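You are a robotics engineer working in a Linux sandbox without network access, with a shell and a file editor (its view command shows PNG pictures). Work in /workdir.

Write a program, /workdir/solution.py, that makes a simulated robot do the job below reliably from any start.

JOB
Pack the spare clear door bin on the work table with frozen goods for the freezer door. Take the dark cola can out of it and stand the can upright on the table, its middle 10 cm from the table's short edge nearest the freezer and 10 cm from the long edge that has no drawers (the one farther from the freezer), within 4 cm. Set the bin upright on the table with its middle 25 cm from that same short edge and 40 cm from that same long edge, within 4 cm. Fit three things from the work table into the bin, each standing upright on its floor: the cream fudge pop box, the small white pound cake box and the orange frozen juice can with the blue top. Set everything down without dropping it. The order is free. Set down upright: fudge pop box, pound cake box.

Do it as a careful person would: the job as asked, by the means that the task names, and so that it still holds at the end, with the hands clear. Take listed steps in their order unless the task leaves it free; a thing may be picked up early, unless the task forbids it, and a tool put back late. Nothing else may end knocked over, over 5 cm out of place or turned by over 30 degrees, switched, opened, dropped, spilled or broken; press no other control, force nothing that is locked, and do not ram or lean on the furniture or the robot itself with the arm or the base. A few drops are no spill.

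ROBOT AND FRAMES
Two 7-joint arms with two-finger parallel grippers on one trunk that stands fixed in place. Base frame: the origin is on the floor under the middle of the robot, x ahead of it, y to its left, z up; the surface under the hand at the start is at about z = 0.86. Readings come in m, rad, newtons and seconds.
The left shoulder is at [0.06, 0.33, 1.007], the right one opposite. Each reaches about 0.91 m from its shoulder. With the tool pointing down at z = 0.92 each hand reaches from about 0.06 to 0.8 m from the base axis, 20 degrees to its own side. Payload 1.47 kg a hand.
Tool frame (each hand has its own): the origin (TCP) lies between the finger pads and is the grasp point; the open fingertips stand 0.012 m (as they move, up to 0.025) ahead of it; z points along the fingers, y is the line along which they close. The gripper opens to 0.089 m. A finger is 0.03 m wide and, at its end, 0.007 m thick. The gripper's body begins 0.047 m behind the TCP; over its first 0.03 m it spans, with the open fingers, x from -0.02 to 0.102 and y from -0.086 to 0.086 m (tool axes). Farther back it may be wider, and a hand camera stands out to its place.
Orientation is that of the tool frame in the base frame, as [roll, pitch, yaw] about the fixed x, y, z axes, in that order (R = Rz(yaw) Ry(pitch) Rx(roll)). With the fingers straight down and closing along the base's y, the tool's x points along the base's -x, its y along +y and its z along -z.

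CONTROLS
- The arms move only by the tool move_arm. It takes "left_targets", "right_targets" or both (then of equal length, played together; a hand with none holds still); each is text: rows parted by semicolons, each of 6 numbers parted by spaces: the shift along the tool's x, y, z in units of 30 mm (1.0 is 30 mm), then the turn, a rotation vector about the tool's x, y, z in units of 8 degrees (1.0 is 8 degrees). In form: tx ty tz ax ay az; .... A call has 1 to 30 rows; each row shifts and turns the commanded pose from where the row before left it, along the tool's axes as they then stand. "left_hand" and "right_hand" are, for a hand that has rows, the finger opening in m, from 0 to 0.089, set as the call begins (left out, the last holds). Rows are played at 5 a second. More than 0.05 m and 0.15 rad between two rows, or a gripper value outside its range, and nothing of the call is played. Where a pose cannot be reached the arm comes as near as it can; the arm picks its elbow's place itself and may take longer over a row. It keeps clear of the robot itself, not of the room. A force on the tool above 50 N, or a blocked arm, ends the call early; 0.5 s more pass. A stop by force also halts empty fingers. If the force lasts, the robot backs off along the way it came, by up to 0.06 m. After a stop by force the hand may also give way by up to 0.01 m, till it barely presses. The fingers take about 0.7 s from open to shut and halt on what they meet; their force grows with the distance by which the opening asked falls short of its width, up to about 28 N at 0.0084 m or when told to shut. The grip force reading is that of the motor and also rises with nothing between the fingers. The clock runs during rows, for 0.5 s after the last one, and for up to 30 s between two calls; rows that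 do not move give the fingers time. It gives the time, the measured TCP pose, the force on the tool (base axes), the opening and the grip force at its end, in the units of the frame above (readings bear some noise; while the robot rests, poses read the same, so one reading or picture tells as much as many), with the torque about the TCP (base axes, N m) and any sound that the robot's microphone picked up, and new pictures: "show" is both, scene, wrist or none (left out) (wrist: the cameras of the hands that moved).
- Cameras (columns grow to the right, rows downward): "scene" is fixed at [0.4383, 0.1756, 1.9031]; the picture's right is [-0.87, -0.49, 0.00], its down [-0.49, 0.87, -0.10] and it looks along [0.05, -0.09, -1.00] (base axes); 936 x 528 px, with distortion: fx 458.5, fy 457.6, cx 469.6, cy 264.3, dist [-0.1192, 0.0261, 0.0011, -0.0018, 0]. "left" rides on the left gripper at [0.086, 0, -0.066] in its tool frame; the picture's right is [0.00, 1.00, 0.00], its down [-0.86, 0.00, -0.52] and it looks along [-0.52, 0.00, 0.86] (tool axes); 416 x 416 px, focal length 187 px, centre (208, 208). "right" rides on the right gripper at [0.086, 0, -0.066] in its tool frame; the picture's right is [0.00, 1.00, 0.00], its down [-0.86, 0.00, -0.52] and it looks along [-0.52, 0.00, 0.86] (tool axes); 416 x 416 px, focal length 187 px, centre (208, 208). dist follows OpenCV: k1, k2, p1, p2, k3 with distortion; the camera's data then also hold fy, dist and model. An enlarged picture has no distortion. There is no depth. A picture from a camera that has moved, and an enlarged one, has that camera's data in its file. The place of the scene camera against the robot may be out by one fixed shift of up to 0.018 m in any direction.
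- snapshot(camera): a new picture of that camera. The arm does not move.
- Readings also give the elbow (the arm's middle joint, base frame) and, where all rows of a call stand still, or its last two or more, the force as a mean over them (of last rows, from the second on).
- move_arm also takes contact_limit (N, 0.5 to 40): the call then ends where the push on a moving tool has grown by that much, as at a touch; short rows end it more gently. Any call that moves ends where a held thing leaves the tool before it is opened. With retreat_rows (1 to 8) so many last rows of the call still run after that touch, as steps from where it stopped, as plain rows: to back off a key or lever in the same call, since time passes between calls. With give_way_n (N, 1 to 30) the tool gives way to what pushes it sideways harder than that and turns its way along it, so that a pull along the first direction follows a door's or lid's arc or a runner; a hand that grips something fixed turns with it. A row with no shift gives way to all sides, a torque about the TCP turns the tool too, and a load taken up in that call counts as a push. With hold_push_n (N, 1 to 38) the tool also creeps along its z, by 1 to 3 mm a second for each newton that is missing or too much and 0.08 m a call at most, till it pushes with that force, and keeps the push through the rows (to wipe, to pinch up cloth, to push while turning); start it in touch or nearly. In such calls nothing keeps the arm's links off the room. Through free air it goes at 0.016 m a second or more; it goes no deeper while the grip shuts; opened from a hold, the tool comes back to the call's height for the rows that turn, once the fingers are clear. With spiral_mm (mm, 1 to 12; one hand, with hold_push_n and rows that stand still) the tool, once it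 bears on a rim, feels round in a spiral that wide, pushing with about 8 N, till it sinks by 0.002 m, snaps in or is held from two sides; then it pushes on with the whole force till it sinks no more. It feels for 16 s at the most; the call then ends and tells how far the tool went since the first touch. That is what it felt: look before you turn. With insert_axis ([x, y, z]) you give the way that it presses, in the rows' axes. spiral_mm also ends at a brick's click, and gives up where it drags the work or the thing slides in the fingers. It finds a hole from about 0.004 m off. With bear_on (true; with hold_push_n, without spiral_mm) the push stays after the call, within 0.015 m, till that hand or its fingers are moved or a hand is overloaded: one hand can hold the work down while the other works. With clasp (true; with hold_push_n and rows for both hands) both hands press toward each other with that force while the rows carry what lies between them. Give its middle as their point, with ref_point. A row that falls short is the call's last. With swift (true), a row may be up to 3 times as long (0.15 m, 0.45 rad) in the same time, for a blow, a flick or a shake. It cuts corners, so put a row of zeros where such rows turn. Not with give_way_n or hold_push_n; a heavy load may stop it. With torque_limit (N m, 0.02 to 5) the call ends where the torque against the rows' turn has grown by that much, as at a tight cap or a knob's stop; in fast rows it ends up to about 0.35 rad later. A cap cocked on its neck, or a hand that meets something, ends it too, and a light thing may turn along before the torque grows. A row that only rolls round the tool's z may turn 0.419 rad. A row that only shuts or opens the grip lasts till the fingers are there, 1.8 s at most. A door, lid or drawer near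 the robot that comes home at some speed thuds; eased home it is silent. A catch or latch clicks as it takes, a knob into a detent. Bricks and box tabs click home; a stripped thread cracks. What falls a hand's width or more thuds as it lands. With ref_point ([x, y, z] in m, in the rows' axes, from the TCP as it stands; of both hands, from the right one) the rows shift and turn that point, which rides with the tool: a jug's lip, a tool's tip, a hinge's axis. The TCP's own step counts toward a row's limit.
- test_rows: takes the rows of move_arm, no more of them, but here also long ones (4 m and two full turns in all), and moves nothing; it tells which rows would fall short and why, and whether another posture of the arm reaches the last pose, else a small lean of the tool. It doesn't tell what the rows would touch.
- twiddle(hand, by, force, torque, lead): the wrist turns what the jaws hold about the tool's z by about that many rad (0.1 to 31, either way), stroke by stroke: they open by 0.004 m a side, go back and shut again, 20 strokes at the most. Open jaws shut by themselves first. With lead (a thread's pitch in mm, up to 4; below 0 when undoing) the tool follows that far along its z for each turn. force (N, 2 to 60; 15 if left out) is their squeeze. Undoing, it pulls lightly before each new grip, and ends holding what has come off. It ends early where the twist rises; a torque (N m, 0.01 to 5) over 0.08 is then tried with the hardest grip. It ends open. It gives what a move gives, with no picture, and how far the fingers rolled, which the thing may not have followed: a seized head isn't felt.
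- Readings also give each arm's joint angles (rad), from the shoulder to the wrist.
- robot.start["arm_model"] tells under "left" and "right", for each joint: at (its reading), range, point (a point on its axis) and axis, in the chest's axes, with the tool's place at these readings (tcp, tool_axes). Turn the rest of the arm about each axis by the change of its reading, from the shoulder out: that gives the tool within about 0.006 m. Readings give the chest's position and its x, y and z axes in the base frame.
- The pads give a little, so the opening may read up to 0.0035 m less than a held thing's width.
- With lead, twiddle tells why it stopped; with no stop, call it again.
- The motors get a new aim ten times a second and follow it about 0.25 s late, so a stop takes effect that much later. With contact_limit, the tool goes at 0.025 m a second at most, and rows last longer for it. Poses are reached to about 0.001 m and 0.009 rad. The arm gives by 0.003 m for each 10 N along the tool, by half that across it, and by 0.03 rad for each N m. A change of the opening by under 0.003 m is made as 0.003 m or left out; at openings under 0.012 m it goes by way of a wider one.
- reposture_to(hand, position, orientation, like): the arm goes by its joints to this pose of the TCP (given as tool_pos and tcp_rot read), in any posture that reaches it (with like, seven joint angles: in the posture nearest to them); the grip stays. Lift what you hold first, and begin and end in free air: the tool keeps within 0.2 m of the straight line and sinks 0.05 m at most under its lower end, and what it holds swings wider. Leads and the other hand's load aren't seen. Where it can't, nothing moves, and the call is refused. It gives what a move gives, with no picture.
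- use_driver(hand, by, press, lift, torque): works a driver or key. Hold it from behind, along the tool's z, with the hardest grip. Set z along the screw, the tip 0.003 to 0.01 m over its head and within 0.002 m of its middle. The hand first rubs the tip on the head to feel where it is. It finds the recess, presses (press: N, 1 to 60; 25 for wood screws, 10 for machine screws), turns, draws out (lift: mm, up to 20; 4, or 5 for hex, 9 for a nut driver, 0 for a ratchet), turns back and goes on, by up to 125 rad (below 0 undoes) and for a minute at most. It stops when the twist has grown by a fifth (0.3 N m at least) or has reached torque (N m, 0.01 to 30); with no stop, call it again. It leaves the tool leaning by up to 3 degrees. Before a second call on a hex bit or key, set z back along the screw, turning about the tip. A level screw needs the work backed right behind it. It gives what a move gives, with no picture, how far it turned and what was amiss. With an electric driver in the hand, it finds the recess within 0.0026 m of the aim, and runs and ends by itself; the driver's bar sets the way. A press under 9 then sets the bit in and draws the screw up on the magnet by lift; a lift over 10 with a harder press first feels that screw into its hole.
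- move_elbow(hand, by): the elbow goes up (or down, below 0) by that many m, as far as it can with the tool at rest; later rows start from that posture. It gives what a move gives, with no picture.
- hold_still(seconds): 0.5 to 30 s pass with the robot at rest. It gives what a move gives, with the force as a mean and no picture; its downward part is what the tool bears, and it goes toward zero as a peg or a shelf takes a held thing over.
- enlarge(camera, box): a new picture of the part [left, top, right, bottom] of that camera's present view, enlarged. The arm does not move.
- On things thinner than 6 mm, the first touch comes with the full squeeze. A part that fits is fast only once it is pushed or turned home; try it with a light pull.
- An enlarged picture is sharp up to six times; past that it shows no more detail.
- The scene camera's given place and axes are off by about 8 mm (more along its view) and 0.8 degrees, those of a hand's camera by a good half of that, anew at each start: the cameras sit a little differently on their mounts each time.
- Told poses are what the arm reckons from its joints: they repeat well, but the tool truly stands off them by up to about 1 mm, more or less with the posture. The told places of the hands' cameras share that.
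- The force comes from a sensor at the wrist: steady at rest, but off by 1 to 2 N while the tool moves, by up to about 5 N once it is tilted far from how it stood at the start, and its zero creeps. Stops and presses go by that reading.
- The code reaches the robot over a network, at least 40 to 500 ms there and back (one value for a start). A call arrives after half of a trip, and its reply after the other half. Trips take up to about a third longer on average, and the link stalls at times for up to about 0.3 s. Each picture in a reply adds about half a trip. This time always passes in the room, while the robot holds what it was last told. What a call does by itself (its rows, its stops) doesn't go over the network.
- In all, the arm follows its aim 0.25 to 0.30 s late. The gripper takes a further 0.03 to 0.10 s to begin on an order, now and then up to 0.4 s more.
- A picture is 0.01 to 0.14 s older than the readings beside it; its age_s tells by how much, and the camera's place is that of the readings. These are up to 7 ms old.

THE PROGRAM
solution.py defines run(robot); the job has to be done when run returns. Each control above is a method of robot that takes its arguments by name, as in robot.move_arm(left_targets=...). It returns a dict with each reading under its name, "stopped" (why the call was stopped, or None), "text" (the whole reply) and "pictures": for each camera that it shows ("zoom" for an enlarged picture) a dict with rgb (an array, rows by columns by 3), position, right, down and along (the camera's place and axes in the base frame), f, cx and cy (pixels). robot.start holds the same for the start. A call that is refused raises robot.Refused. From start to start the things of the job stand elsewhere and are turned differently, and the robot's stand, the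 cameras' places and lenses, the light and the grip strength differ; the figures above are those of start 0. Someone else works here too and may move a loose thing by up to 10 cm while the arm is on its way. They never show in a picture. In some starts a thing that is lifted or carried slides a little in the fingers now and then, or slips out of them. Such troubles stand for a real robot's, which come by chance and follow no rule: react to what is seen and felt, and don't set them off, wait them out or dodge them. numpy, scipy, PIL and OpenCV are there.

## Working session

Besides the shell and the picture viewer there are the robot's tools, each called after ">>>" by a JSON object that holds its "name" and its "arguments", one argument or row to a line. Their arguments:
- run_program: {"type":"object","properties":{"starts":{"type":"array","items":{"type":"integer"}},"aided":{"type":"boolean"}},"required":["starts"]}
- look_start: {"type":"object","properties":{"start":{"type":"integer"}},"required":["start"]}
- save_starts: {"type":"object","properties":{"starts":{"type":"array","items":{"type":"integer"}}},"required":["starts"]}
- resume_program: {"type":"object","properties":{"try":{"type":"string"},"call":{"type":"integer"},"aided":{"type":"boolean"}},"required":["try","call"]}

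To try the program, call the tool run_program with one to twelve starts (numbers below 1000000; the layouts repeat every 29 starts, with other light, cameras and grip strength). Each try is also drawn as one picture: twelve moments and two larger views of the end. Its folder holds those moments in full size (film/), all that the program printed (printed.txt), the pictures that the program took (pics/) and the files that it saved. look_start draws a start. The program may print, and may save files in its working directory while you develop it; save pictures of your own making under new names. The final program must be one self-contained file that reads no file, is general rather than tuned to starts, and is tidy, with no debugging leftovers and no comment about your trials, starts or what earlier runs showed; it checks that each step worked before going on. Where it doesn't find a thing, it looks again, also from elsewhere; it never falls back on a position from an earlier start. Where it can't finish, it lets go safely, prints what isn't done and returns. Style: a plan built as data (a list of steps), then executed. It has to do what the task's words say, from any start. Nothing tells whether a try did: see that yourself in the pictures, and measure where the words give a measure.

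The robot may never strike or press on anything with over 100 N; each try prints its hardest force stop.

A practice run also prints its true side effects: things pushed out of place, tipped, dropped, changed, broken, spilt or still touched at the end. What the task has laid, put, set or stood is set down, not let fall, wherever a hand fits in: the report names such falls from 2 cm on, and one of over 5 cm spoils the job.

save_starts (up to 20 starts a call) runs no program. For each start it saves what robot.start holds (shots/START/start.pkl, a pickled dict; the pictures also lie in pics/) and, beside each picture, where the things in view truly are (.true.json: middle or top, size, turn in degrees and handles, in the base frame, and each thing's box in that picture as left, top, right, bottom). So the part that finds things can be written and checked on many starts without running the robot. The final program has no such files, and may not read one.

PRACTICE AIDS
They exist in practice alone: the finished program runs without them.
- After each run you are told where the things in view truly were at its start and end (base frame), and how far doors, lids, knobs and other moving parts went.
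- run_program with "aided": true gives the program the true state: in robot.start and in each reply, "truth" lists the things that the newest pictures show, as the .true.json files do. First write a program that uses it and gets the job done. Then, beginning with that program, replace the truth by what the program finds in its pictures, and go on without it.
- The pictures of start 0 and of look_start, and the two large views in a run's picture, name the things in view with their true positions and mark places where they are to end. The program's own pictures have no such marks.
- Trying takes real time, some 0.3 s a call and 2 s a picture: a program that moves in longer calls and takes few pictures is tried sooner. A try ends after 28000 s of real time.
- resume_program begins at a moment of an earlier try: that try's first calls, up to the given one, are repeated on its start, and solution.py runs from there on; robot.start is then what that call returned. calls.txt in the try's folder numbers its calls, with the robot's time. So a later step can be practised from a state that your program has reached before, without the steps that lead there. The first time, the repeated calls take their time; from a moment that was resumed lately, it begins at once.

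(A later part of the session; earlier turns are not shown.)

```bash
cd /workdir && sed -n 325,340p src/30_shapes.py; sed -n 1,36p src/40_vision.py; cat src/45_eye.py src/50_bench.py src/60_plan.py
```

```text
                      Patch('blue', 0.111, annulus(0.034, 0.046), -0.4)],
                     [Patch('blue', 0.055, oblong(0.007, 0.024, 0.048), 0.5),
                      Patch('blue', 0.055, oblong(0.012, 0.024, 0.026), -0.15),
                      Patch('pale', 0.058, oblong(0.028, 0.02, -0.027), 0.3),
                      Patch('bare', 0.031, border(0.058, 0.035), 0.1)]),
        'cola': Can('cola can', [(0.026, 0), (0.0325, 0.008), (0.0325, 0.095), (0.0275, 0.115)],
                    [Patch('metal', 0.113, annulus(0, 0.025), 0.45),
                     Patch('brown', 0.104, annulus(0.028, 0.034), 0.55),
                     Patch('metal', 0.113, annulus(0.03, 0.04), -0.15)],
                    [Patch('brown', 0.058, oblong(0.008, 0.022, 0.044), 0.3),
                     Patch('brown', 0.06, oblong(0.055, 0.024), 0.4),
                     Patch('bare', 0.033, border(0.06, 0.037), 0.3)]),
        'fudge': Carton('fudge pop box', (0.19, 0.05, 0.125), give=0.075, sure_force=5.5),
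        'cake': Carton('pound cake box', (0.075, 0.05, 0.125), give=0.131, sure_force=2.7),
    }


# -------------------------------------------------------------------- vision

TABLE_Z = 0.86
SEARCH_AREA = ((0.14, 1.1), (-0.46, 0.72))
# Mixes of the three colours, each relative to the wood's: brightness, haze and redness.
# Haze is blind to the wood's grain and shows clear plastic.
COLOUR_MIX = np.array([[0.3, 0.35, 0.35], [0, -2.5, 2.05], [1.2, -1.2, 0]], np.float32)


def ramp(values, low, high):
    return np.clip((values - low) / (high - low), 0, 1)


class View:
    """A picture of a hand camera, with its geometry and its colour cues."""

    def __init__(self, picture, tool, opening, mount, wood=None):
        self.focal = picture['f']
        self.centre = np.array([picture['cx'], picture['cy']]) - 0.5
        axes = np.array([picture['right'], picture['down'], picture['along']]).T
        self.told = frame(picture['position'], Rotation.from_matrix(axes).as_matrix())
        self.tool, self.opening = tool, opening
        self.set_mount(mount)
        self.rgb = picture['rgb'].astype(np.float32) + 10
        self.open_view = self.blank(1)
        for part in finger_blocks(opening) + HAND_BLOCKS[:1]:
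            self.paint(self.open_view, outward(tool, block(*part)), 0, margin=0.035 * self.focal)
        smooth = cv2.GaussianBlur(self.rgb, (0, 0), 0.7)
        self.wood = self.wood_colour(smooth) if wood is None else wood
        self.colour = smooth / self.wood
        self.cues = self.colour_cues()

    def set_mount(self, mount):
        """mount: how far the camera is shifted and turned from where it is said to be."""
        self.place = self.told @ frame(mount[:3], turn(mount[3:]))


class Camera:
    """The camera on one hand."""

    def __init__(self, arm):
        self.arm, self.mount, self.wide = arm, np.zeros(6), None

    def look(self):
        arm = self.arm
        picture = arm.robot.snapshot(camera=arm.side)['pictures'][arm.side]
        self.wide = View(picture, arm.tool, arm.opening, self.mount)
        return self.wide

    def look_closely(self, points):
        """An enlarged view of the part of the picture that holds the points."""
        arm, size = self.arm, self.wide.rgb.shape[0]
        pixels = self.wide.project(outward(self.wide.tool, inward(arm.tool, points)))
        side = np.clip(np.ptp(pixels, axis=0).max() + 16, size / 5, size)
        corner = np.clip((pixels.min(0) + pixels.max(0) - side) / 2, 0, size - side)
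        reply = arm.robot.enlarge(camera=arm.side, box=[int(v) for v in (*corner, *(corner + side))])
        return View(reply['pictures']['zoom'], arm.tool, arm.opening, self.mount)


# --------------------------------------------------------------------- bench

FREEZER_HEIGHT = 2.0


class Relief:
    """A height map of the table and what stands on it, to tell how much room a move leaves."""
    PITCH = 0.002
    MARGINS = (0.002, 0.004, 0.008, 0.014, 0.022)
    CORNER = np.array(SEARCH_AREA)[:, 0]

    def __init__(self, ground, solids):
        heights = np.zeros_like(ground)
        for solid in sorted(solids, key=lambda points: points[:, 2].max()):
            cells = ((solid[:, :2] - self.CORNER) / self.PITCH)[:, ::-1]
            cv2.fillConvexPoly(heights, cv2.convexHull(cells.round().astype(np.int32)), solid[:, 2].max())
        heights, self.grown = np.maximum(heights, ground), []
        for margin in self.MARGINS:
            disc = cv2.getStructuringElement(cv2.MORPH_ELLIPSE, (2 * round(margin / self.PITCH) + 1,) * 2)
            self.grown.append(cv2.dilate(heights, disc) + margin)

    def room(self, points):
        """The widest of the margins that all points keep."""
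        points = points.reshape(-1, 3)
        cells = ((points[:, :2] - self.CORNER) / self.PITCH).round().astype(int)
        cells = np.ravel_multi_index(cells.T, self.grown[0].shape, mode='clip')
        for margin, heights in zip(self.MARGINS[::-1], self.grown[::-1]):
            close = points[:, 2] <= heights.take(cells)
            if not close.any():
                return margin
            points, cells = points[close], cells[close]
        return 0.0

    def room_along(self, waypoints, points):
        """The room left by points that ride with the tool."""
        poses = trace(waypoints, 0.015, 0.1)
        return self.room(points @ tool_axes(poses).transpose(0, 2, 1) + poses[:, None, :3])


class Bench:
    """What is known of the table and the things on it."""

    def __init__(self):
        self.things = make_things()
        self.bin = self.things['bin']
        self.corner = self.width = self.ground = None

    def others(self, thing):
        return [other for other in self.things.values() if other is not thing and other.place is not None]

    def opaque(self, but=None):
        return [other for other in self.others(but) if other is not self.bin]

    def find_table(self, views, pitch=0.003):
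        """Find the near corner on the side away from the freezer, and the table's width."""
        best = 0
        for yaw in np.linspace(-0.12, 0.12, 17):
            axes = turn(yaw * UP)
            grid = level_grid(SEARCH_AREA, TABLE_Z, pitch)
            wood = level_map(views, 'bare', grid @ axes.T)
            onward, leftward = (ndimage.gaussian_filter1d(wood.mean(axis), 1.5, order=1) for axis in (1, 0))
            sharpness = onward.max() + leftward.max() - leftward.min()
            if sharpness > best:
                best, self.corner = sharpness, frame(axes @ grid[onward.argmax(), leftward.argmax()], axes)
                self.width = (leftward.argmin() - leftward.argmax()) * pitch

    def inland(self, points):
        """How far points lie inside the table's edges."""
        x, y, _ = np.moveaxis(inward(self.corner, points), -1, 0)
        return np.minimum(x, np.minimum(y, self.width - y))

    def from_freezer(self, points):
        """How far points are from the freezer, which stands behind the table's other near corner."""
        if self.corner is None:
            return np.full(points.shape[:-1], np.inf)
        x, y, _ = np.moveaxis(inward(self.corner, points), -1, 0)
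        return np.hypot(np.maximum(x + 0.07, 0), np.maximum(self.width + 0.05 - y, 0))

    def in_bin(self, position):
        return self.bin.place is not None and self.bin.offset(*inward(self.bin.place, position)[:2]) < 0

    def settled(self, thing, place):
        """A place, brought to rest on the table or on the bin's floor."""
        level = TABLE_Z + Bin.FLOOR * (thing is not self.bin and self.in_bin(place[:3, 3]))
        return frame([*place[:2, 3], level + thing.rest_height(place[2, :3])], place[:3, :3])

    def locate(self, thing, views, within=None):
        """Look for a thing, within a distance of its last place or anywhere; tell whether it was found."""
        solids = self.opaque(thing)

        def vacant(points):
            free = self.inland(points) > 0
            for other in solids if thing is not self.bin else ():
                free &= other.distance(inward(other.place, points + 0.03 * UP)) > 0.015
            return free

        area = SEARCH_AREA if within is None else thing.place[:2, 3:] + [-within, within]
        candidates = guesses(thing, views, area, vacant)
        top = max([score for score, _ in candidates], default=1)
        places = [place for score, place in candidates if score > 0.45 * top]
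        best, found = 0, None
        for place in places if thing.place is None else [thing.place] + places:
            place, support, count = fit(thing, views, self.settled(thing, place), blockers=solids)
            merit = support * count / (count + 8)
            unmoved = thing.place is not None and np.linalg.norm((place - thing.place)[:3, 3]) < 0.005
            if merit > max(best, thing.least_support * (0.7 if unmoved else 1)):
                best, found = merit + 0.02, place
        if found is not None:
            thing.move_to(found)
            self.tell_top(thing, views)
        return found is not None

    def refit(self, thing, views):
        """Check that a thing is where it is thought to be, and sharpen its place."""
        place, support, count = fit(thing, views, self.settled(thing, thing.place), blockers=self.opaque(thing))
        confirmed = support * count / (count + 8) > thing.least_support
        if confirmed:
            thing.place = place
        return confirmed

    def locate_held(self, thing, views, tool, opening):
        """See whether a held thing has swung or sunk in the fingers."""
        held, shape, best = np.linalg.inv(tool) @ thing.place, thing.pinched(tool, opening), 0.2
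        for swing, sag in product((0, 0.15, -0.15, 0.35, -0.35, 0.6, -0.6), (0, 0.012)):
            start = frame(-sag * UP) @ tool @ frame(axes=turn([0, swing, 0])) @ held
            place, support, _ = fit(shape, views, start, IN_FINGERS, tool[:3, :3], self.opaque(thing))
            if support > best + 0.06:
                best, thing.place = support, place
            if best > 1.5 * thing.least_support:
                break

    def tell_top(self, thing, views):
        """Make the frame of a lying carton point to its top, which bears print while its bottom is plain."""
        if isinstance(thing, Carton) and not thing.upright:
            top, bottom = (print_on_end(thing, views, end, self.opaque(thing)) for end in (1, -1))
            if top < bottom:
                thing.place = turned(thing.place, PI * UP)

    def gaps(self, thing, place):
        """For each other thing, how far it is from this one at a given place."""
        points = outward(place, thing.skin)
        return {other: other.distance(inward(other.place, points)).min() for other in self.others(thing)}

    def relief(self, without=None, also=()):
        return Relief(self.ground, [solid for thing in self.others(without) for solid in thing.solids()] + list(also))

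    def map_clutter(self, views, pitch=0.008):
        """Chart the heights of everything else, by carving away the space that the views see through."""
        ballots = []
        for view in views:
            mask = view.open_view.copy()
            for thing in self.others(None):
                view.paint(mask, outward(thing.place, thing.corners), 0, margin=3)
            empty = ndimage.grey_opening(ndimage.grey_closing(view.cues['empty'], 3), 13)
            pixels = lattice(*map(np.arange, mask.shape))[..., ::-1]
            on_table = self.inland(view.on_level(pixels, TABLE_Z)) > 0.01
            ballots.append(np.dstack([mask * on_table * (1 - empty), mask * empty]))
        ground = level_grid(SEARCH_AREA, TABLE_Z, pitch)
        heights, solid = np.full(ground.shape[:2], TABLE_Z, np.float32), False
        gaps = 9 * (self.inland(ground) < 0.01)
        for z in np.arange(0.005, 0.3, 0.015):
            votes = sum(view.read(ballot, view.project(ground + z * UP)) for view, ballot in zip(views, ballots))
            ayes, noes = np.moveaxis(votes, -1, 0)
            solid = np.where(ayes + noes > 0.9, ayes > 3 * noes, solid)
            gaps += ~solid
            heights[solid & (gaps < 4)] = TABLE_Z + z + 0.015
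        heights = cv2.morphologyEx(heights, cv2.MORPH_OPEN, np.ones((3, 3)))
        heights[self.from_freezer(ground) < 0.05] = FREEZER_HEIGHT
        self.ground = ndimage.zoom(heights, pitch / Relief.PITCH, order=0)


# ------------------------------------------------------------------ planning

HEIGHTS = np.array([0.03, 0.06, 0.1, 0.13, 0.16, 0.2, 0.26])
DETOURS = lattice(np.arange(0.3, 0.71, 0.1), np.arange(-0.3, 0.51, 0.16)).reshape(-1, 2)


@dataclass
class Goal:
    """Where a thing is to rest: the point under it, its yaw if that matters, and which way up.

    It comes down off to one side by lead, and moves across at lead_height, so
    that it meets no rim on its way into a tight place.
    """
    foot: np.ndarray
    yaw: float = None
    up: np.ndarray = field(default_factory=UP.copy)
    lead: np.ndarray = field(default_factory=lambda: np.zeros(3))
    lead_height: float = 0.015
    most_tilt: float = 1.0

    def place(self, thing):
        return frame(self.foot + thing.rest_height(UP) * UP, turn((self.yaw or 0) * UP))

    def landings(self, thing, held):
        """The hand poses that put the thing here; held is the thing's frame in the tool's."""
        up = held[:3, :3] @ self.up
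        poses = np.array([[0, 0, 0, 0, np.arctan2(-up[0], -up[2])]])
        yaws = ALL_YAWS
        if self.yaw is not None:
            yaws = self.yaw - heading(tool_axes(poses[0]) @ held[:3, 0]) + np.arange(0, 6.28, thing.symmetry)
        poses = poses + np.outer(yaws, [0, 0, 0, 1, 0])
        poses[:, :3] = self.foot + thing.rest_height(self.up) * UP - tool_axes(poses) @ held[:3, 3]
        return poses

    def descent(self, landing, height):
        """The waypoints from a height down to a little above the landing."""
        aside = landing + np.r_[self.lead, 0, 0]
        return [raised(aside, height), raised(aside, self.lead_height),
                raised(landing, self.lead_height), raised(landing, 0.015)]


@dataclass(eq=False)
class Hold:
    """A way to hold a thing, and what it costs."""
    arm: Arm
    grip: np.ndarray
    hover: np.ndarray
    width: float
    held: np.ndarray
    cost: float = 0.0
    room: float = None
    taken: bool = False
    inertia: float = 0.05  # the cost of each radian by which the hand turns on its way

    @property
    def opening(self):
        return min(self.width + 0.036, OPEN)


@dataclass
class Transfer:
    """A hold, the goal that it serves, the hand's pose there and the waypoints to above that."""
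    hold: Hold
    goal: Goal
    landing: np.ndarray
    way: list


def find_route(arm, start, end, points, relief):
    """The shortest waypoints from one hand pose to another that keep points of the tool clear, or None."""
    def level(pose, z):
        return np.r_[pose[:2], max(z, pose[2]), pose[3:]]

    def length(way):
        return np.linalg.norm(np.diff(way, axis=0)[:, :3] * [1, 1, 1.3], axis=1).sum() + 0.02 * len(way)

    ways = [[start, end]]
    for z in min(start[2], end[2]) + HEIGHTS:
        up, over = level(start, z), level(end, z)
        ways += [[start, up, end], [start, over, end], [start, up, over, end]]
        for place in DETOURS:
            via = np.r_[place, z, (start[3:] + end[3:]) / 2]
            ways += [[start, via, end], [start, up, via, over, end]]
    ways.sort(key=length)
    at_ends = max(0.002, min(relief.room_along([pose], points) for pose in (start, end)))
    for wanted in sorted({at_ends, min(at_ends, 0.008)}, reverse=True):
        for way in ways:
            if all(relief.room_along(way, some) >= wanted for some in (points[::7], points)) and arm.reaches(way):
                return way[1:]
    return None


def clear_above(arm, pose, points, relief):
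    """The lowest pose above a given one that has the best room within the arm's reach, and that room."""
    poses = np.array([raised(pose, height) for height in np.arange(0, 0.2, 0.0085)])
    rooms = np.array([relief.room_along([pose], points) for pose in poses])
    rooms *= np.cumprod(arm.postures(poses)[1] > 0)
    return poses[rooms.argmax()], rooms.max()


def find_holds(thing, up, arms):
    """The holds within reach from which a thing can be put down with a given direction up."""
    grips = list(thing.grips(up))
    if not grips:
        return []
    top, holds = outward(thing.place, thing.corners)[:, 2].max(), []
    for arm in arms:
        poses = arm.unwound(np.array([pose for pose, _, _ in grips]))
        hovers = np.array([backed(pose, 0.06 * abs(pose[4])) for pose in poses])
        hovers[:, 2] = top + 0.05
        slacks = np.minimum(arm.postures(poses)[1], arm.postures(hovers)[1])
        holds += [Hold(arm, pose, hover, width, np.linalg.inv(tool_frame(pose)) @ thing.place,
                       cost + arm.strain(pose) + 0.8 * max(0.3 - slack, 0))
                  for pose, hover, slack, (_, width, cost) in zip(poses, hovers, slacks, grips) if slack > 0.03]
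    return holds


def within_reach(options, batch=300):
    """Those of the options (cost, hold, goal, landing) that land within reach, also from a little above."""
    for first in range(0, len(options), batch):
        some = options[first:first + batch]
        landings = np.array([option[3] for option in some])
        slacks = {arm: np.minimum(arm.postures(landings)[1], arm.postures(raised(landings, 0.08))[1])
                  for arm in {option[1].arm for option in some}}
        yield from (option for k, option in enumerate(some) if slacks[option[1].arm][k] > 0.03)


def find_transfer(thing, holds, goals, reliefs, patience=12):
    """The cheapest way found to bring a thing to one of the goals, or None.

    reliefs tells for each arm what it has to keep clear of, the thing itself left out.
    """
    options = [(hold.cost + hold.arm.strain(landing) + hold.inertia * abs(landing[3] - hold.grip[3]) + 0.02 * rank,
                hold, goal, landing)
               for hold, (rank, goal) in product(holds, enumerate(goals))
               for landing in hold.arm.unwound(goal.landings(thing, hold.held))
               if abs(landing[4]) <= goal.most_tilt + 0.1 * hold.taken]
    best, least = None, np.inf
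    for cost, hold, goal, landing in within_reach(sorted(options, key=lambda option: option[0])):
        arm, relief = hold.arm, reliefs[hold.arm]
        if cost + 0.1 >= least or patience == 0:
            break
        if hold.room is None:
            closing = np.vstack([gripper_points(gap) for gap in np.linspace(hold.width, hold.opening, 3)])
            hold.room = min(relief.room_along([hold.hover, hold.grip], gripper_points(hold.opening)),
                            relief.room_along([hold.grip], closing))
        descent = goal.descent(landing, 0.1) + [landing]
        room = hold.room and relief.room_along(descent, gripper_points(hold.width + RELEASE))
        if not room or (cost := cost + 0.0011 / hold.room + 0.0008 / room) >= least:
            continue
        points = np.vstack([gripper_points(hold.width), outward(hold.held, thing.skin)])
        (start, at_start), (end, at_end) = (clear_above(arm, pose, points, relief)
                                            for pose in (hold.grip, goal.descent(landing, 0)[0]))
        headroom = min(at_start, at_end)
        way = headroom >= (0.002 if hold.taken else 0.008) and find_route(arm, start, end, points, relief)
        patience -= 1
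        if way and (cost := cost + 30 * (Relief.MARGINS[-1] - headroom)) < least:
            best, least = Transfer(hold, goal, landing, [start] + way), cost
    return best
```

```bash
cd /workdir && cat src/70_work.py src/80_job.py; cat dev/hook.py dev/hook2.py
```

```text
# ------------------------------------------------------------------- working

SURVEY = {'left': np.array([(0.48, 0.22, 1.22, 1.5 * PI, -0.25), (0.58, 0.30, 1.22, PI, -0.6),
                            (0.36, 0.33, 1.22, PI, -0.45), (0.46, 0.42, 1.22, 0.5 * PI, -0.25)]),
          'right': np.array([(0.42, -0.06, 1.20, 0.5 * PI, -0.2), (0.55, -0.10, 1.24, PI, -0.6),
                             (0.36, -0.12, 1.22, PI, -0.45), (0.44, -0.22, 1.22, 1.5 * PI, -0.25)])}
# Out of the other arm's way, with the camera on the middle of the table.
REST = {'left': np.array([0.5, 0.48, 1.22, 1.5 * PI, 0.25]), 'right': np.array([0.44, -0.32, 1.22, 0.5 * PI, 0.25])}
MOST_FIRMNESS = 1.6


class Worker:
    """Moves things about the table with either hand, checking each move by sight and touch."""

    def __init__(self, robot):
        self.bench = Bench()
        self.arms = [Arm(robot, side, self.bench.from_freezer) for side in REST]
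        self.cameras = {arm: Camera(arm) for arm in self.arms}
        self.refused, self.reserved = robot.Refused, []

    def partner(self, arm):
        return self.arms[1 - self.arms.index(arm)]

    def relief(self, arm, without=None):
        """What an arm has to keep clear of, with the other one at rest."""
        partner = self.partner(arm)
        return self.bench.relief(without, [solid + UP for solid in partner.outline(REST[partner.side])])

    # ---- moving with empty hands

    def get_ready(self):
        """Bring both arms, high over the table, into the elbow-up posture."""
        for arm in self.arms:
            arm.raise_elbow()
            start = arm.aim[:3, 3]
            ends = np.linspace(start, [max(start[0], 0.38), start[1], 1.2], 7)[1:]
            arm.play([frame(end, arm.aim[:3, :3]) for end in ends], OPEN)
            arm.swing_to(np.array([0.4, arm.outside * 0.33, 1.22, PI, 0]))

    def travel(self, arm, pose, opening=OPEN):
        way = find_route(arm, arm.pose, arm.unwound(pose), gripper_points(OPEN), self.relief(arm))
        if way is None:
            raise Setback(f'{arm.side} arm: no clear way')
        arm.go(*way, opening=opening)

    def rest(self, arm):
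        if np.abs(arm.pose - REST[arm.side]).max() > 0.02:
            self.travel(arm, REST[arm.side])

    def withdraw(self, arm):
        """Draw the opened fingers up, out from among the things, and open them wide."""
        tops = [outward(thing.place, thing.corners)[:, 2].max() for thing in self.bench.others(None)]
        pose = arm.pose
        for lean in (0, 0.3, 0.7):
            end = backed(pose, lean * 0.1)
            end[2] = max(pose[2], max(tops) + 0.05)
            if arm.reaches([pose, end]):
                break
        arm.glide([end], step=0.02)
        arm.set_fingers(OPEN)

    # ---- seeing

    def survey(self):
        """Views from all over the table, for each hand's camera."""
        views = {arm: [] for arm in self.arms}
        for arm in self.arms:
            if self.bench.ground is not None:
                self.rest(self.partner(arm))
                self.travel(arm, SURVEY[arm.side][0])
            for pose in (*SURVEY[arm.side], REST[arm.side]):
                arm.swing_to(pose)
                views[arm].append(self.cameras[arm].look())
        return views

    def take_stock(self):
        """Look the table over and find everything; the first time, also calibrate the cameras."""
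        views = self.survey()
        if self.bench.corner is None:
            for arm, mount in calibrate(views).items():
                self.cameras[arm].mount = mount
        views = sum(views.values(), [])
        self.bench.find_table(views)
        for thing in self.bench.things.values():
            if not self.bench.locate(thing, views):
                thing.place = None
        self.bench.map_clutter(views)

    def inspect(self):
        """With the hands clear, confirm where each thing stands; failing that, take stock."""
        for arm in self.arms:
            self.rest(arm)
        views = [camera.look() for camera in self.cameras.values()]
        packed = np.vstack([outward(thing.place, thing.corners) for thing in self.bench.others(None)])
        views += [camera.look_closely(packed) for camera in self.cameras.values()]
        if not all(self.bench.refit(thing, views) for thing in self.bench.others(None)):
            self.take_stock()
        return True

    def search(self, thing, views):
        """Look for a thing near its last place, if need be again with both cameras wide."""
        return (self.bench.locate(thing, views, within=0.14) or
                self.bench.locate(thing, [camera.look() for camera in self.cameras.values()], within=0.14))

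    def find_again(self, thing, views):
        """Find a thing near its last place; if it is not there, or has fallen over, take stock."""
        up = thing.place[2, :3]
        if not self.search(thing, views) or thing.place[2, :3] @ up < 0.9:
            self.take_stock()
            raise Setback(f'the {thing.name} was not as expected')

    def look_twice(self, arm, points):
        """Views of some points from the working hand and, enlarged, from the resting one."""
        views = [self.cameras[arm].look(), self.cameras[self.partner(arm)].look_closely(points)]
        views[1].hide_hand(arm.tool, arm.opening)
        return views

    def look_at_load(self, thing, hold, into_bin):
        """See how the thing now sits in the fingers and, if it is bound for the bin, whether that is found."""
        arm, bin_ = hold.arm, self.bench.bin
        tool = arm.tool
        points = outward(tool @ hold.held, thing.corners)
        if into_bin:
            points = np.vstack([points, outward(bin_.place, bin_.corners)])
        views = self.look_twice(arm, points)
        thing.place = tool @ hold.held
        self.bench.locate_held(thing, views, tool, arm.opening)
        hold.held = np.linalg.inv(tool) @ thing.place
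        return not into_bin or self.bench.refit(bin_, views) or self.search(bin_, views)

    # ---- choosing

    def free_spots(self, thing):
        """Places on the table where a thing can wait, handy to the arm that is nearer to the bin."""
        bin_at, now_at = self.bench.bin.place[:3, 3], thing.place[:3, 3]
        shoulder = min((arm.shoulder for arm in self.arms), key=lambda at: np.linalg.norm(at - bin_at))
        relief, radius = self.bench.relief(thing, self.reserved), np.linalg.norm(thing.half)
        spots = level_grid(SEARCH_AREA, TABLE_Z, 0.03).reshape(-1, 3)
        spots = spots[self.bench.inland(spots) > radius]
        awkward = np.maximum(abs(np.linalg.norm((spots - shoulder)[:, :2], axis=1) - 0.4) - 0.07, 0)
        spots = spots[(np.linalg.norm(spots - now_at, axis=1) + 4 * awkward).argsort()]
        disc = np.vstack([ring(share * radius, 0.025) for share in (0.3, 0.6, 1)])
        return list(islice((spot for spot in spots if relief.room(spot + disc) >= 0.022), 0, 60, 4))

    def choose(self, thing, goals, hold=None):
        """A transfer to one of the goals or else to a free spot, with the hold given or a new one."""
        arms = [hold.arm] if hold else self.arms
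        reliefs = {arm: self.relief(arm, thing) for arm in arms}
        for up in (UP, thing.resting_side):
            holds = [hold] if hold else find_holds(thing, up, arms)
            waits = ([Goal(spot, up=up)] for spot in self.free_spots(thing))
            for options in chain([goals] if up is UP else [], waits):
                transfer = find_transfer(thing, holds, options, reliefs)
                if transfer:
                    return transfer
        raise NoWay(f'no way was found to move the {thing.name}')

    # ---- handling

    def bring(self, thing, goals):
        """Move a thing to a goal, or else to a free spot from which that is easier.

        goals() gives the goals as things then stand, and may give none.
        """
        hold = self.approach(thing, goals)
        try:
            self.take(thing, hold)
            self.deliver(thing, hold, goals)
        finally:
            self.let_go(thing, hold)

    def approach(self, thing, goals):
        """Bring a hand over the thing and see it from there; return the hold that it is to take."""
        for _ in range(4):
            hold, planned = self.choose(thing, goals()).hold, thing.place
            arm = hold.arm
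            self.rest(self.partner(arm))
            self.travel(arm, hold.hover, hold.opening)
            self.find_again(thing, self.look_twice(arm, outward(thing.place, thing.corners)))
            if np.abs(outward(thing.place, thing.corners) - outward(planned, thing.corners)).max() < 0.007:
                grip = arm.unwound(hand_pose(thing.place @ np.linalg.inv(hold.held)))
                return replace(hold, grip=grip, hover=hold.hover + grip - hold.grip, room=1.0)
        raise Setback(f'the {thing.name} does not stay in place')

    def take(self, thing, hold):
        """Shut the fingers on the thing; on a soft one, no harder than it takes to hold it."""
        arm, firmness = hold.arm, 1.0
        arm.go(hold.hover)
        while True:
            if arm.feel_to(hold.grip, 5):
                raise Setback(f'the hand met something on its way to the {thing.name}')
            arm.squeeze(thing.bites(hold.width, firmness))
            lack = thing.sure_force and self.test_hold(thing, hold)
            if not lack or firmness + lack > MOST_FIRMNESS:
                break
            firmness += lack
            arm.set_fingers(hold.width + RELEASE)
        if not arm.holds(hold.width):
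            raise Setback(f'the fingers missed the {thing.name}')
        hold.taken = True

    def test_hold(self, thing, hold):
        """Pluck the thing just off its base and feel the way back; tell how much firmer the grip has to be."""
        arm = hold.arm
        arm.play([tool_frame(raised(hold.grip, 0.012))])
        share = arm.settled_grip_force() / thing.sure_force
        arm.feel_to(raised(hold.grip, -0.004), 1.5, step=0.002)
        slid = arm.tool[2, 3] - hold.grip[2] > 0.0035
        return float(np.clip(0.6 - 0.52 * share, 0.09, 0.25)) if slid or share < 1 else 0.0

    def deliver(self, thing, hold, goals, tries=7):
        """Carry the held thing over a goal, look, and lower it until it stands."""
        arm, seen = hold.arm, False
        for attempt in range(tries):
            wanted = goals() if attempt < tries - 2 else []
            hold.grip = arm.pose
            transfer = self.choose(thing, wanted, hold)
            with suppress(Loosened):
                if not seen or np.abs((transfer.way[-1] - arm.pose) * [1, 1, 0.3, 0.1, 0.1]).max() > 0.012:
                    arm.go(transfer.way[0], step=0.009)
                    arm.go(*transfer.way[1:], step=0.025)
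                elif self.lower(thing, transfer):
                    return
            if not arm.holds(hold.width):
                raise Setback(f'the {thing.name} slipped out of the fingers')
            if not self.look_at_load(thing, hold, thing is not self.bench.bin and self.bench.in_bin(transfer.goal.foot)):
                goals = list
            seen, hold.inertia = True, 0.5
        raise Setback(f'the {thing.name} could not be set down')

    def lower(self, thing, transfer):
        """Feel the way down until the thing stands; if something is in the way, go back up."""
        arm, landing = transfer.hold.arm, transfer.landing
        above, *descent = transfer.goal.descent(landing, max(arm.pose[2], transfer.way[-1][2]) - landing[2])
        arm.go(above, step=0.015)
        free = not any(arm.feel_to(waypoint, 3) for waypoint in descent)
        if free and arm.feel_to(raised(landing, -0.012), 2, step=0.002):
            return True
        if arm.holds(transfer.hold.width):
            arm.go(raised(arm.pose, above[2] - arm.pose[2]), step=0.009)
        return False

    def let_go(self, thing, hold):
        """Open the hand, with the thing borne by what is under it; withdraw and see how things stand."""
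        arm, bench = hold.arm, self.bench
        place = arm.tool @ hold.held
        gripping = arm.holds(hold.width)
        height = outward(place, thing.corners)[:, 2].min() - TABLE_Z
        if gripping and height > 0.02:
            arm.feel_to(raised(arm.pose, -height - 0.01), 2)
        if gripping or height > 0.02:
            thing.place = bench.settled(thing, levelled(arm.tool @ hold.held, thing.side_up(place)))
        if gripping and isinstance(thing, Can):  # a short dip frees the pads from under a lid's lip
            arm.set_fingers(arm.opening + FINGER_STEP)
            arm.feel_to(raised(arm.pose, -0.003), 3)
        arm.set_fingers(max(arm.opening, hold.width + RELEASE + 0.01 * (thing is bench.bin)))
        self.withdraw(arm)
        views = self.look_twice(arm, np.vstack([outward(one.place, one.corners) for one in (thing, bench.bin)]))
        if not (gripping and bench.refit(thing, views)):
            self.find_again(thing, views)
        if thing is not bench.bin and bench.in_bin(thing.place[:3, 3]):
            for other in bench.others(thing):
                if bench.in_bin(other.place[:3, 3]):
                    bench.refit(other, views)


# ----------------------------------------------------------------------- job

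@dataclass
class OnTable:
    """Stand a thing at given distances from the table's near short edge and from its drawerless long edge."""
    key: str
    distances: tuple
    gap = 0.008
    wording = 'stand the {} at its place on the table'

    def goals(self, bench):
        thing, yaw = bench.things[self.key], None
        if thing.symmetry:
            yaw = heading(bench.corner[:3, 0]) + PI * (thing.place[:3, 0] @ bench.corner[:3, 0] < 0)
        return [Goal(outward(bench.corner, np.array([*self.distances, 0])), yaw)]

    def done(self, bench, slack):
        thing = bench.things[self.key]
        return thing.upright and np.linalg.norm((thing.place[:3, 3] - self.goals(bench)[0].foot)[:2]) < 0.02


@dataclass
class InBin:
    """Stand a thing on the bin's floor, its long side along the bin.

    along: its place along the bin.  share: how much of the free depth before
    the back wall, or before the things named in behind, it leaves at its back.
    play: how far it may end toward the front, and toward the middle.
    """
    key: str
    along: tuple
    share: float
    play: tuple
    lead: float
    lead_height: float = 0.015
    behind: tuple = ()
    gap = 0.0
    wording = 'stand the {} in the bin'

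    def across(self, bench):
        back, front = Bin.INNER_WALLS
        for thing in (bench.things[key] for key in self.behind):
            if thing.place is not None and bench.in_bin(thing.place[:3, 3]):
                back = max(back, inward(bench.bin.place, outward(thing.place, thing.corners))[:, 0].max())
        depth = bench.things[self.key].size[1]
        return back + depth / 2 + self.share * (front - back - depth)

    def goals(self, bench):
        place = bench.bin.place
        yaw = heading(place[:3, 1]) if bench.things[self.key].symmetry else None
        return [Goal(outward(place, np.array([self.across(bench), along, Bin.FLOOR])), yaw,
                     lead=self.lead * place[:3, 0], lead_height=self.lead_height, most_tilt=0.45)
                for along in self.along]

    def done(self, bench, slack):
        thing = bench.things[self.key]
        x, y, _ = inward(bench.bin.place, thing.place[:3, 3])
        off = np.array([x - self.across(bench), (self.along[0] - y) * np.sign(self.along[0])])
        return thing.upright and bench.in_bin(thing.place[:3, 3]) and (slack or (off < self.play).all())


# The can and the cake go along the back wall, with room for a finger between them; the long box fills the front.
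PLAN = [OnTable('cola', (0.10, 0.10)),
        OnTable('bin', (0.25, 0.40)),
        InBin('juice', along=(0.058,), share=-0.025, play=(0.0075, 0.012), lead=0.018),
        InBin('cake', along=(-0.054,), share=0.07, play=(0.011, 0.01), lead=0.012),
        InBin('fudge', along=(0.004, 0.008, 0, 0.012, -0.004), share=0.5, play=(0.03, 0.04), lead=0.005,
              lead_height=0.085, behind=('juice', 'cake'))]


MOST_MOVES = 20
MOST_SETBACKS = 4


def steps_left(bench):
    """The steps that are not done.  Once the last thing is in the bin, the places in it no longer matter."""
    def done(step, slack):
        return all(thing.place is not None for thing in (bench.things[step.key], bench.bin)) and step.done(bench, slack)
    return [step for step in PLAN if not done(step, done(PLAN[-1], True))]


def carry_out(step, worker):
    """Make one move toward a step: clear its goal, or move its thing, or else make room beside that."""
    bench = worker.bench
    thing = bench.things[step.key]
    if thing.place is None or bench.bin.place is None:
        worker.take_stock()
    if thing.place is None or bench.bin.place is None:
        raise Setback(f'the {(thing if thing.place is None else bench.bin).name} was not found')
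    worker.reserved = [outward(each.goals(bench)[0].place(other), other.corners) for each in PLAN
                       for other in [bench.things[each.key]] if other.place is not None]
    for other, gap in bench.gaps(thing, step.goals(bench)[0].place(thing)).items():
        if gap < step.gap and other is not bench.bin:
            worker.bring(other, list)
            return
    try:
        worker.bring(thing, lambda: step.goals(bench))
    except NoWay:
        gaps = {other: gap for other, gap in bench.gaps(thing, thing.place).items()
                if gap < 0.08 and not bench.in_bin(other.place[:3, 3])}
        if not gaps:
            raise
        worker.bring(min(gaps, key=gaps.get), list)


def execute(worker):
    """Work at the first open step until an inspection finds none left, or all that are left keep failing."""
    setbacks = Counter()
    for _ in range(MOST_MOVES):
        left = [step for step in steps_left(worker.bench) if setbacks[step.key] < MOST_SETBACKS]
        try:
            if left:
                carry_out(left[0], worker)
            elif steps_left(worker.bench) or worker.inspect() and not steps_left(worker.bench):
                return
        except (Setback, worker.refused) as setback:
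            print(f'Setback: {setback}')
            setbacks.update(step.key for step in left[:1])


def run(robot):
    worker = Worker(robot)
    try:
        worker.get_ready()
        worker.take_stock()
        execute(worker)
        for arm in worker.arms:
            worker.rest(arm)
    except (Setback, robot.Refused) as setback:
        print(f'Stopped: {setback}')
    for step in steps_left(worker.bench):
        print(f'Not done: {step.wording.format(worker.bench.things[step.key].name)}')


# ---- development hooks
import pickle, traceback, time as _time
np.set_printoptions(suppress=True, linewidth=200, precision=1)
_N={'juice':'frozen juice can','cola':'drink can','fudge':'fudge pop box','cake':'pound cake box','bin':'door bin'}
_L=[]; _T={}; _S={'n':0,'t':0,'w':None}; _V=[]
def _log(*a):
    open('log.txt','a').write('%3d %5.1f '%(_S['n'],_S['t'])+' '.join(str(x) for x in a)+'\n')
def _err(thing,place=None):
    place=thing.place if place is None else place
    key=[k for k,t in _S['w'].bench.things.items() if t is thing][0]
    if _N[key] not in _T or place is None: return '-'
    t=_T[_N[key]]; p=outward(place,np.array([0.002,0,0.048])) if key=='bin' else place[:3,3]
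    dy=0
    if key=='bin': dy=wrap(heading(place[:3,0])+PI/2-np.radians(t['yaw']))
    elif key in('fudge','cake') and not t['tilt']: dy=wrap(heading(place[:3,0])-np.radians(t['yaw']),PI)
    return 'err %s tilt %.0f/%s'%(np.r_[(p-t['centre'])*1000,np.degrees(dy)],np.degrees(np.arccos(min(1,place[2,2]))),t['tilt'])
class _Proxy:
    def __init__(s,r):
        s._r=r; s.start=r.start; s.Refused=r.Refused
        for t in r.start.get('truth',[]): _T[t['name']]=t
    def __getattr__(s,n):
        f=getattr(s._r,n)
        def g(**k):
            r=f(**k); _S['n']+=1; _S['t']=r.get('t',_S['t'])
            if 'left_elbow' in r: open('joints.txt','a').write('%d %s '%(_S['n'],n)+' | '.join(str(np.round(np.r_[r[a+'_tool_pos'],r[a+'_elbow'],r[a+'_joint angles']],2).tolist()) for a in ('left','right'))+'\n')
            for t in r.get('truth',[]) or []:
                o=_T.get(t['name'])
                if o and 'centre' in t and np.abs(np.subtract(o['centre'],t['centre'])[:2]).max()>0.004 and t.get('foot_top_z',[0])[0]<0.865: _log('   TRUTH',t['name'],o['centre'],o['yaw'],'->',t['centre'],t['yaw'],'tilt',t['tilt'])
                _T[t['name']]=t
            snd=[l for l in r.get('text','').split('\n') if 'sound' in l.lower() or 'hear' in l.lower()]
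            if (r.get('stopped') and 'as much as was asked' not in r['stopped']) or snd: _log('   STOP',n,(r.get('stopped') or '')[:90],snd)
            return r
        return g
def _wrap(cls,name,after=None,before=None):
    f=getattr(cls,name)
    def g(self,*a,**k):
        if before: before(self,*a,**k)
        t0=_time.process_time()
        try: r=f(self,*a,**k)
        except Setback as e:
            if not getattr(e,'seen',0): _log('SETBACK in',name,e); e.seen=1
            raise
        _S['dt']=_time.process_time()-t0
        if after: after(self,r,*a,**k)
        return r
    setattr(cls,name,g)
_fit=fit
def fit(*a,**k):
    r=_fit(*a,**k); _S.setdefault('fits',[]).append('%.2f/%d'%r[1:]); return r
def _fits():
    f=_S.pop('fits',[]); return ' '.join(sorted(f,reverse=True)[:4])
def _keep(tag,th,views,**k):
    _V.append(dict(n=_S['n'],tag=tag,name=th.name,views=[v.raw for v in views],truth=dict(_T),places={k:t.place for k,t in _S['w'].bench.things.items()},**k))
_vi=View.__init__
def _vinit(self,picture,tool,opening,mount,*a,**k):
    _vi(self,picture,tool,opening,mount,*a,**k); self.raw=[picture,tool,opening,mount]
_sm=View.set_mount
def _setm(self,m):
    _sm(self,m)
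    if hasattr(self,'raw'): self.raw[3]=m
View.__init__=_vinit; View.set_mount=_setm
_run=run
def run(robot):
    _wi=Worker.__init__
    def wi(self,r): _wi(self,r); _S['w']=self
    Worker.__init__=wi
    try: _run(_Proxy(robot))
    except Exception: _log(traceback.format_exc()); print(traceback.format_exc()[-600:])
    finally: pickle.dump(_V,open('views.pkl','wb'))
_wrap(Bench,'locate',lambda s,r,th,v,**k:_log('locate',th.name,r,_err(th),_fits(),'%.1fs'%_S['dt']),lambda s,th,v,**k:_keep('locate',th,v,kw=k))
_wrap(Bench,'refit',lambda s,r,th,v:_log('refit',th.name,r,_err(th),_fits()),lambda s,th,v:_keep('refit',th,v))
_wrap(Bench,'tell_top',lambda s,r,th,v:isinstance(th,Carton) and not th.upright and _log('top',th.name,th.place[:3,2],print_on_end(th,v,1,s.opaque(th)),print_on_end(th,v,-1,s.opaque(th))))
_wrap(Worker,'choose',lambda s,r,th,g,hold=None:_log('plan' if hold else 'PLAN',th.name,r.hold.arm.side,np.round(r.hold.grip,3).tolist(),'w',r.hold.width,'to',np.round(r.landing,3).tolist(),'GOAL' if any(r.goal is x for x in g) else 'spot','%.1fs'%_S['dt']))
_lt=Worker.look_twice
def _lt2(s,*a): _S['v']=_lt(s,*a); return _S['v']
Worker.look_twice=_lt2
def _load(s,r,th,hold,into):
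    _keep('load',th,_S['v'],held=_S['held'],tool=hold.arm.tool)
    _log('load',th.name,'slid',(hold.held-_S['held'])[:3,3]*1000,'%.0f deg'%np.degrees(Rotation.from_matrix(hold.held[:3,:3]@_S['held'][:3,:3].T).as_rotvec()[1]),_err(th),_S.pop('lf',''),_fits(),'w %.4f %.1fN'%(hold.arm.opening,hold.arm.reading('grip_force')))
_wrap(Worker,'look_at_load',_load,lambda s,th,hold,into:_S.update(held=hold.held))
_wrap(Arm,'feel_to',lambda s,r,p,*a,**k:r and _log('   touch',(s.tool[:3,3]-p[:3])*1000,s.reading('ft_force')))
_wrap(Arm,'squeeze',lambda s,r,w:w[-1] and _log('   squeezed',s.opening,s.reading('grip_force')))
for _n in ('bring','take','deliver','travel','let_go','take_stock'): _wrap(Worker,_n)
_wrap(Arm,'settled_grip_force',lambda s,r:_S.update(F=r))
_wrap(Worker,'test_hold',lambda s,r,th,h:_log('   TEST',th.name,'%.1fN slid %.0f lack %.2f'%(_S['F'],(h.arm.tool[2,3]-h.grip[2])*1000,r)))
```

```bash
cd /workdir && cat dev/load.py dev/sub.py dev/odd.py; cat /tmp/c.py; ls dev; ls runs | wc -l; ls runs | tail -30; df -h . | tail -1
```

```text
import pickle,glob,os,sys,time
exec(''.join(open(f).read() for f in sorted(glob.glob('/workdir/src/*.py'))))
np.set_printoptions(suppress=True,linewidth=170,precision=1)
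NAMES={'juice':'frozen juice can','cola':'drink can','fudge':'fudge pop box','cake':'pound cake box','bin':'door bin'}
def survey(f):
    out,T=pickle.load(open(f,'rb'))
    c=f+'.mount'
    by={s:[View(o[1],o[2],o[3],np.zeros(6)) for o in out if o[0]==s] for s in ('left','right')}
    if not os.path.exists(c): pickle.dump(calibrate(by),open(c,'wb'))
    m=pickle.load(open(c,'rb'))
    return [View(o[1],o[2],o[3],m[o[0]]) for o in out],T,m
def err(key,place,t):
    c=np.array(t['centre']); p=place[:3,3].copy()
    if key=='bin': p=outward(place,np.array([0.002,0,0.048]))
    if key=='bin': dy=wrap(heading(place[:3,0])+PI/2-np.radians(t['yaw']))
    elif key in('fudge','cake') and not t['tilt']: dy=wrap(heading(place[:3,0])-np.radians(t['yaw']),PI)
    else: dy=0
    return np.r_[(p-c)*1000,np.degrees(dy)]
def draw(view,things,scale=1):
    im=np.clip(view.rgb-10,0,255).astype(np.uint8)[...,::-1].copy(); im=cv2.resize(im,None,fx=scale,fy=scale,interpolation=cv2.INTER_CUBIC)
    for th,pl in things:
        seg,_=th.edges(view,pl)
        for a,b in ((view.project(outward(pl,seg))+.5)*scale-.5).clip(-3000,3000):
            b=a+(b-a)*.6; cv2.line(im,tuple((a*16).astype(int)),tuple((b*16).astype(int)),(0,200,0),1,cv2.LINE_AA,4)
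    return im
def state(run,n,tag=None):
    from truth import load
    V=pickle.load(open('/workdir/runs/%s/views.pkl'%run,'rb'))
    class R: Refused=KeyError
    r=R(); r.start=load(int(run.split('start')[1])%29)[0]; w=Worker(r); b=w.bench
    first=[x for x in V if x['n']==V[0]['n']]; nxt=[x for x in V if x['n']>V[0]['n']]
    views=[View(*v) for v in first[0]['views']]; b.find_table(views)
    for k,p in (nxt[0] if nxt else first[-1])['places'].items(): b.things[k].place=p
    b.map_clutter(views)
    rec=[x for x in V if x['n']==n and tag in (None,x['tag'])][-1]
    for k,p in rec['places'].items(): b.things[k].place=p
    return w,rec
def sub(p,a,b,n=1):
    p='/workdir/src/'+p+'.py' if '/' not in p else p
    s=open(p).read(); assert s.count(a)>=1,(p,a); s=s.replace(a,b) if n==0 else s.replace(a,b,n); open(p,'w').write(s)
def between(p,a,b,new):
    p='/workdir/src/'+p+'.py' if '/' not in p else p
    s=open(p).read(); i=s.index(a); j=s.index(b,i) if b else len(s); open(p,'w').write(s[:i]+new+s[j:])
import sys,glob,re
import numpy as np
for f in sorted(sum([glob.glob('/workdir/runs/%s/log.txt'%a) for a in sys.argv[1:]],[])):
    print('==',f[14:-8]); L=open(f).read().split('\n'); cur=''
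    for i,l in enumerate(L):
        show=False
        if 'PLAN' in l: cur=l.split('PLAN ')[1][:5]
        m=re.search(r'err \[([^\]]*)\]',l)
        if m and np.abs(np.array(m[1].split(),float)).max()>4: show=True
        if 'SETBACK' in l or 'False' in l or 'Traceback' in l or 'Error' in l: show=True
        if 'STOP' in l and not 'squeezed' in ''.join(L[i+1:i+3]): show=True
        if 'TRUTH' in l:
            a,b=[np.array(eval(x)) for x in re.findall(r'\[[^\]]*\]',l)[:2]]
            if a[2]-b[2]<0.003 and np.abs(a-b).max()>0.006 and not 'refit' in L[i+1] or 'tilt 0' not in l: show=True
        if 'touch' in l:
            z=float(re.search(r'\[([^\]]*)\]',l)[1].split()[2])
            if not 7<z<17: show=True
        if 'slid' in l:
            if np.abs(np.array(re.search(r'slid \[([^\]]*)\]',l)[1].split(),float)).max()>5 or abs(float(re.search(r'(-?\d+) deg',l)[1]))>3: show=True
        if show: print(re.sub(r' +',' ',l).replace('frozen juice can','juice').replace('pound cake box','cake').replace('fudge pop box','fudge').replace('door bin','bin')[:135])
import sys; sys.path.insert(0,'/workdir')
exec(open('/workdir/dev/load.py').read())
V=pickle.load(open('/workdir/runs/025_start19/views.pkl','rb'))
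r=[x for x in V if x['name']=='cola can'][0]; views=[View(*v) for v in r['views']]
t=r['truth']['drink can']; print(t); c=np.array(t['centre'])
ims=[]
for v in views:
    p=v.project(c+0.04*UP)
    if (p>30).all() and (p<386).all():
        a,b=int(p[0]),int(p[1]); sl=np.s_[max(b-40,0):max(b-40,0)+80,max(a-40,0):max(a-40,0)+80]
        col=[np.clip(v.rgb-10,0,255)[sl][...,::-1]]+[np.dstack([v.cues[k][sl]*255]*3) for k in('metal','brown')]
        ims.append(np.vstack([cv2.resize(x.astype(np.uint8),(160,160)) for x in col]))
cv2.imwrite('/tmp/show.png',np.hstack(ims))
cola=make_things()['cola']
for s,p in guesses(cola,views,SEARCH_AREA,lambda p:p[...,0]>0): print('%.2f'%s,p[:3,3]*1000,p[2,2], fit(cola,views,p)[1:])
print(fit(cola,views,frame(c))[1:])
base.py
e1.py
e2.py
e3.py
e4.py
e5.py
e6.py
e7.py
geo.py
hook.py
hook2.py
kin.py
load.py
loads.py
mkx.sh
odd.py
show.py
sub.py
util.py
view.py
x1.py
x2.py
x3.py
x4.py
x5.py
x6.py
x7.py
102
036_start21
037_start1
037_start20
038_start1
038_start20
038_start21
039_start1
039_start11
039_start14
039_start17
039_start18
039_start20
039_start21
039_start22
040_start1
040_start18
040_start20
040_start21
040_start22
041_start1
041_start18
041_start20
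041_start22
042_start1
042_start11
042_start14
042_start18
042_start20
042_start21
042_start22
/dev/vda        252G  3.5G   78G   5% /
```

```bash
cd /workdir && ls; ls runs | tr '\n' ' '; ls runs/*/views.pkl | wc -l; find . -name '*.mount' | wc -l; find . -name '*.mount' | head -3; python /tmp/c.py
```

```text
build.sh
dev
pics
runs
shots
solution.py
src
start0
truth.py
003_start6 004_start0 005_start0 006_start7 007_start16 007_start20 007_start4 007_start6 009_start0 010_start1 010_start10 010_start16 010_start2 010_start26 010_start4 010_start5 010_start6 010_start7 011_start0 012_start0 013_start0 014_start0 015_start4 016_start0 017_start0 018_start1 018_start4 018_start5 018_start6 019_start5 020_start6 021_start6 022_start1 022_start2 022_start3 022_start4 022_start5 022_start7 023_start1 024_start10 024_start11 024_start12 024_start13 024_start14 024_start15 024_start8 024_start9 025_start16 025_start17 025_start18 025_start19 025_start20 025_start21 025_start22 026_start18 027_start18 028_start21 029_start21 030_start21 031_start21 032_start18 033_start20 033_start21 033_start7 034_start18 034_start20 034_start7 035_start1 035_start20 035_start21 036_start1 036_start20 036_start21 037_start1 037_start20 038_start1 038_start20 038_start21 039_start1 039_start11 039_start14 039_start17 039_start18 039_start20 039_start21 039_start22 040_start1 040_start18 040_start20 040_start21 040_start22 041_start1 041_start18 041_start20 041_start22 042_start1 042_start11 042_start14 042_start18 042_start20 042_start21 042_start22 29
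10
./runs/010_start5/survey.pkl.mount
./runs/010_start16/survey.pkl.mount
./runs/010_start7/survey.pkl.mount
{'name': 'drink can', 'centre': [0.56, 0.148, 0.921], 'size': [0.066, 0.066, 0.115], 'yaw': 90.0, 'tilt': 0, 'foot_top_z': [0.863, 0.978]}
0.21 [560.  148.  917.5] 1.0 (np.float32(0.6577203), 391)
0.14 [ 876.  -172.   917.5] 1.0 (np.float32(0.25662825), 114)
0.08 [ 932.  -172.   917.5] 1.0 (np.float32(0.26199493), 99)
0.51 [ 912.  -164.   892.5] 6.123233995736766e-17 (np.float32(0.16916631), 132)
0.44 [ 892.  -192.   892.5] 6.123233995736766e-17 (np.float32(0.20364669), 154)
0.41 [ 884.  -164.   892.5] 6.123233995736766e-17 (np.float32(0.30439255), 154)
(np.float32(0.68366313), 390)
```

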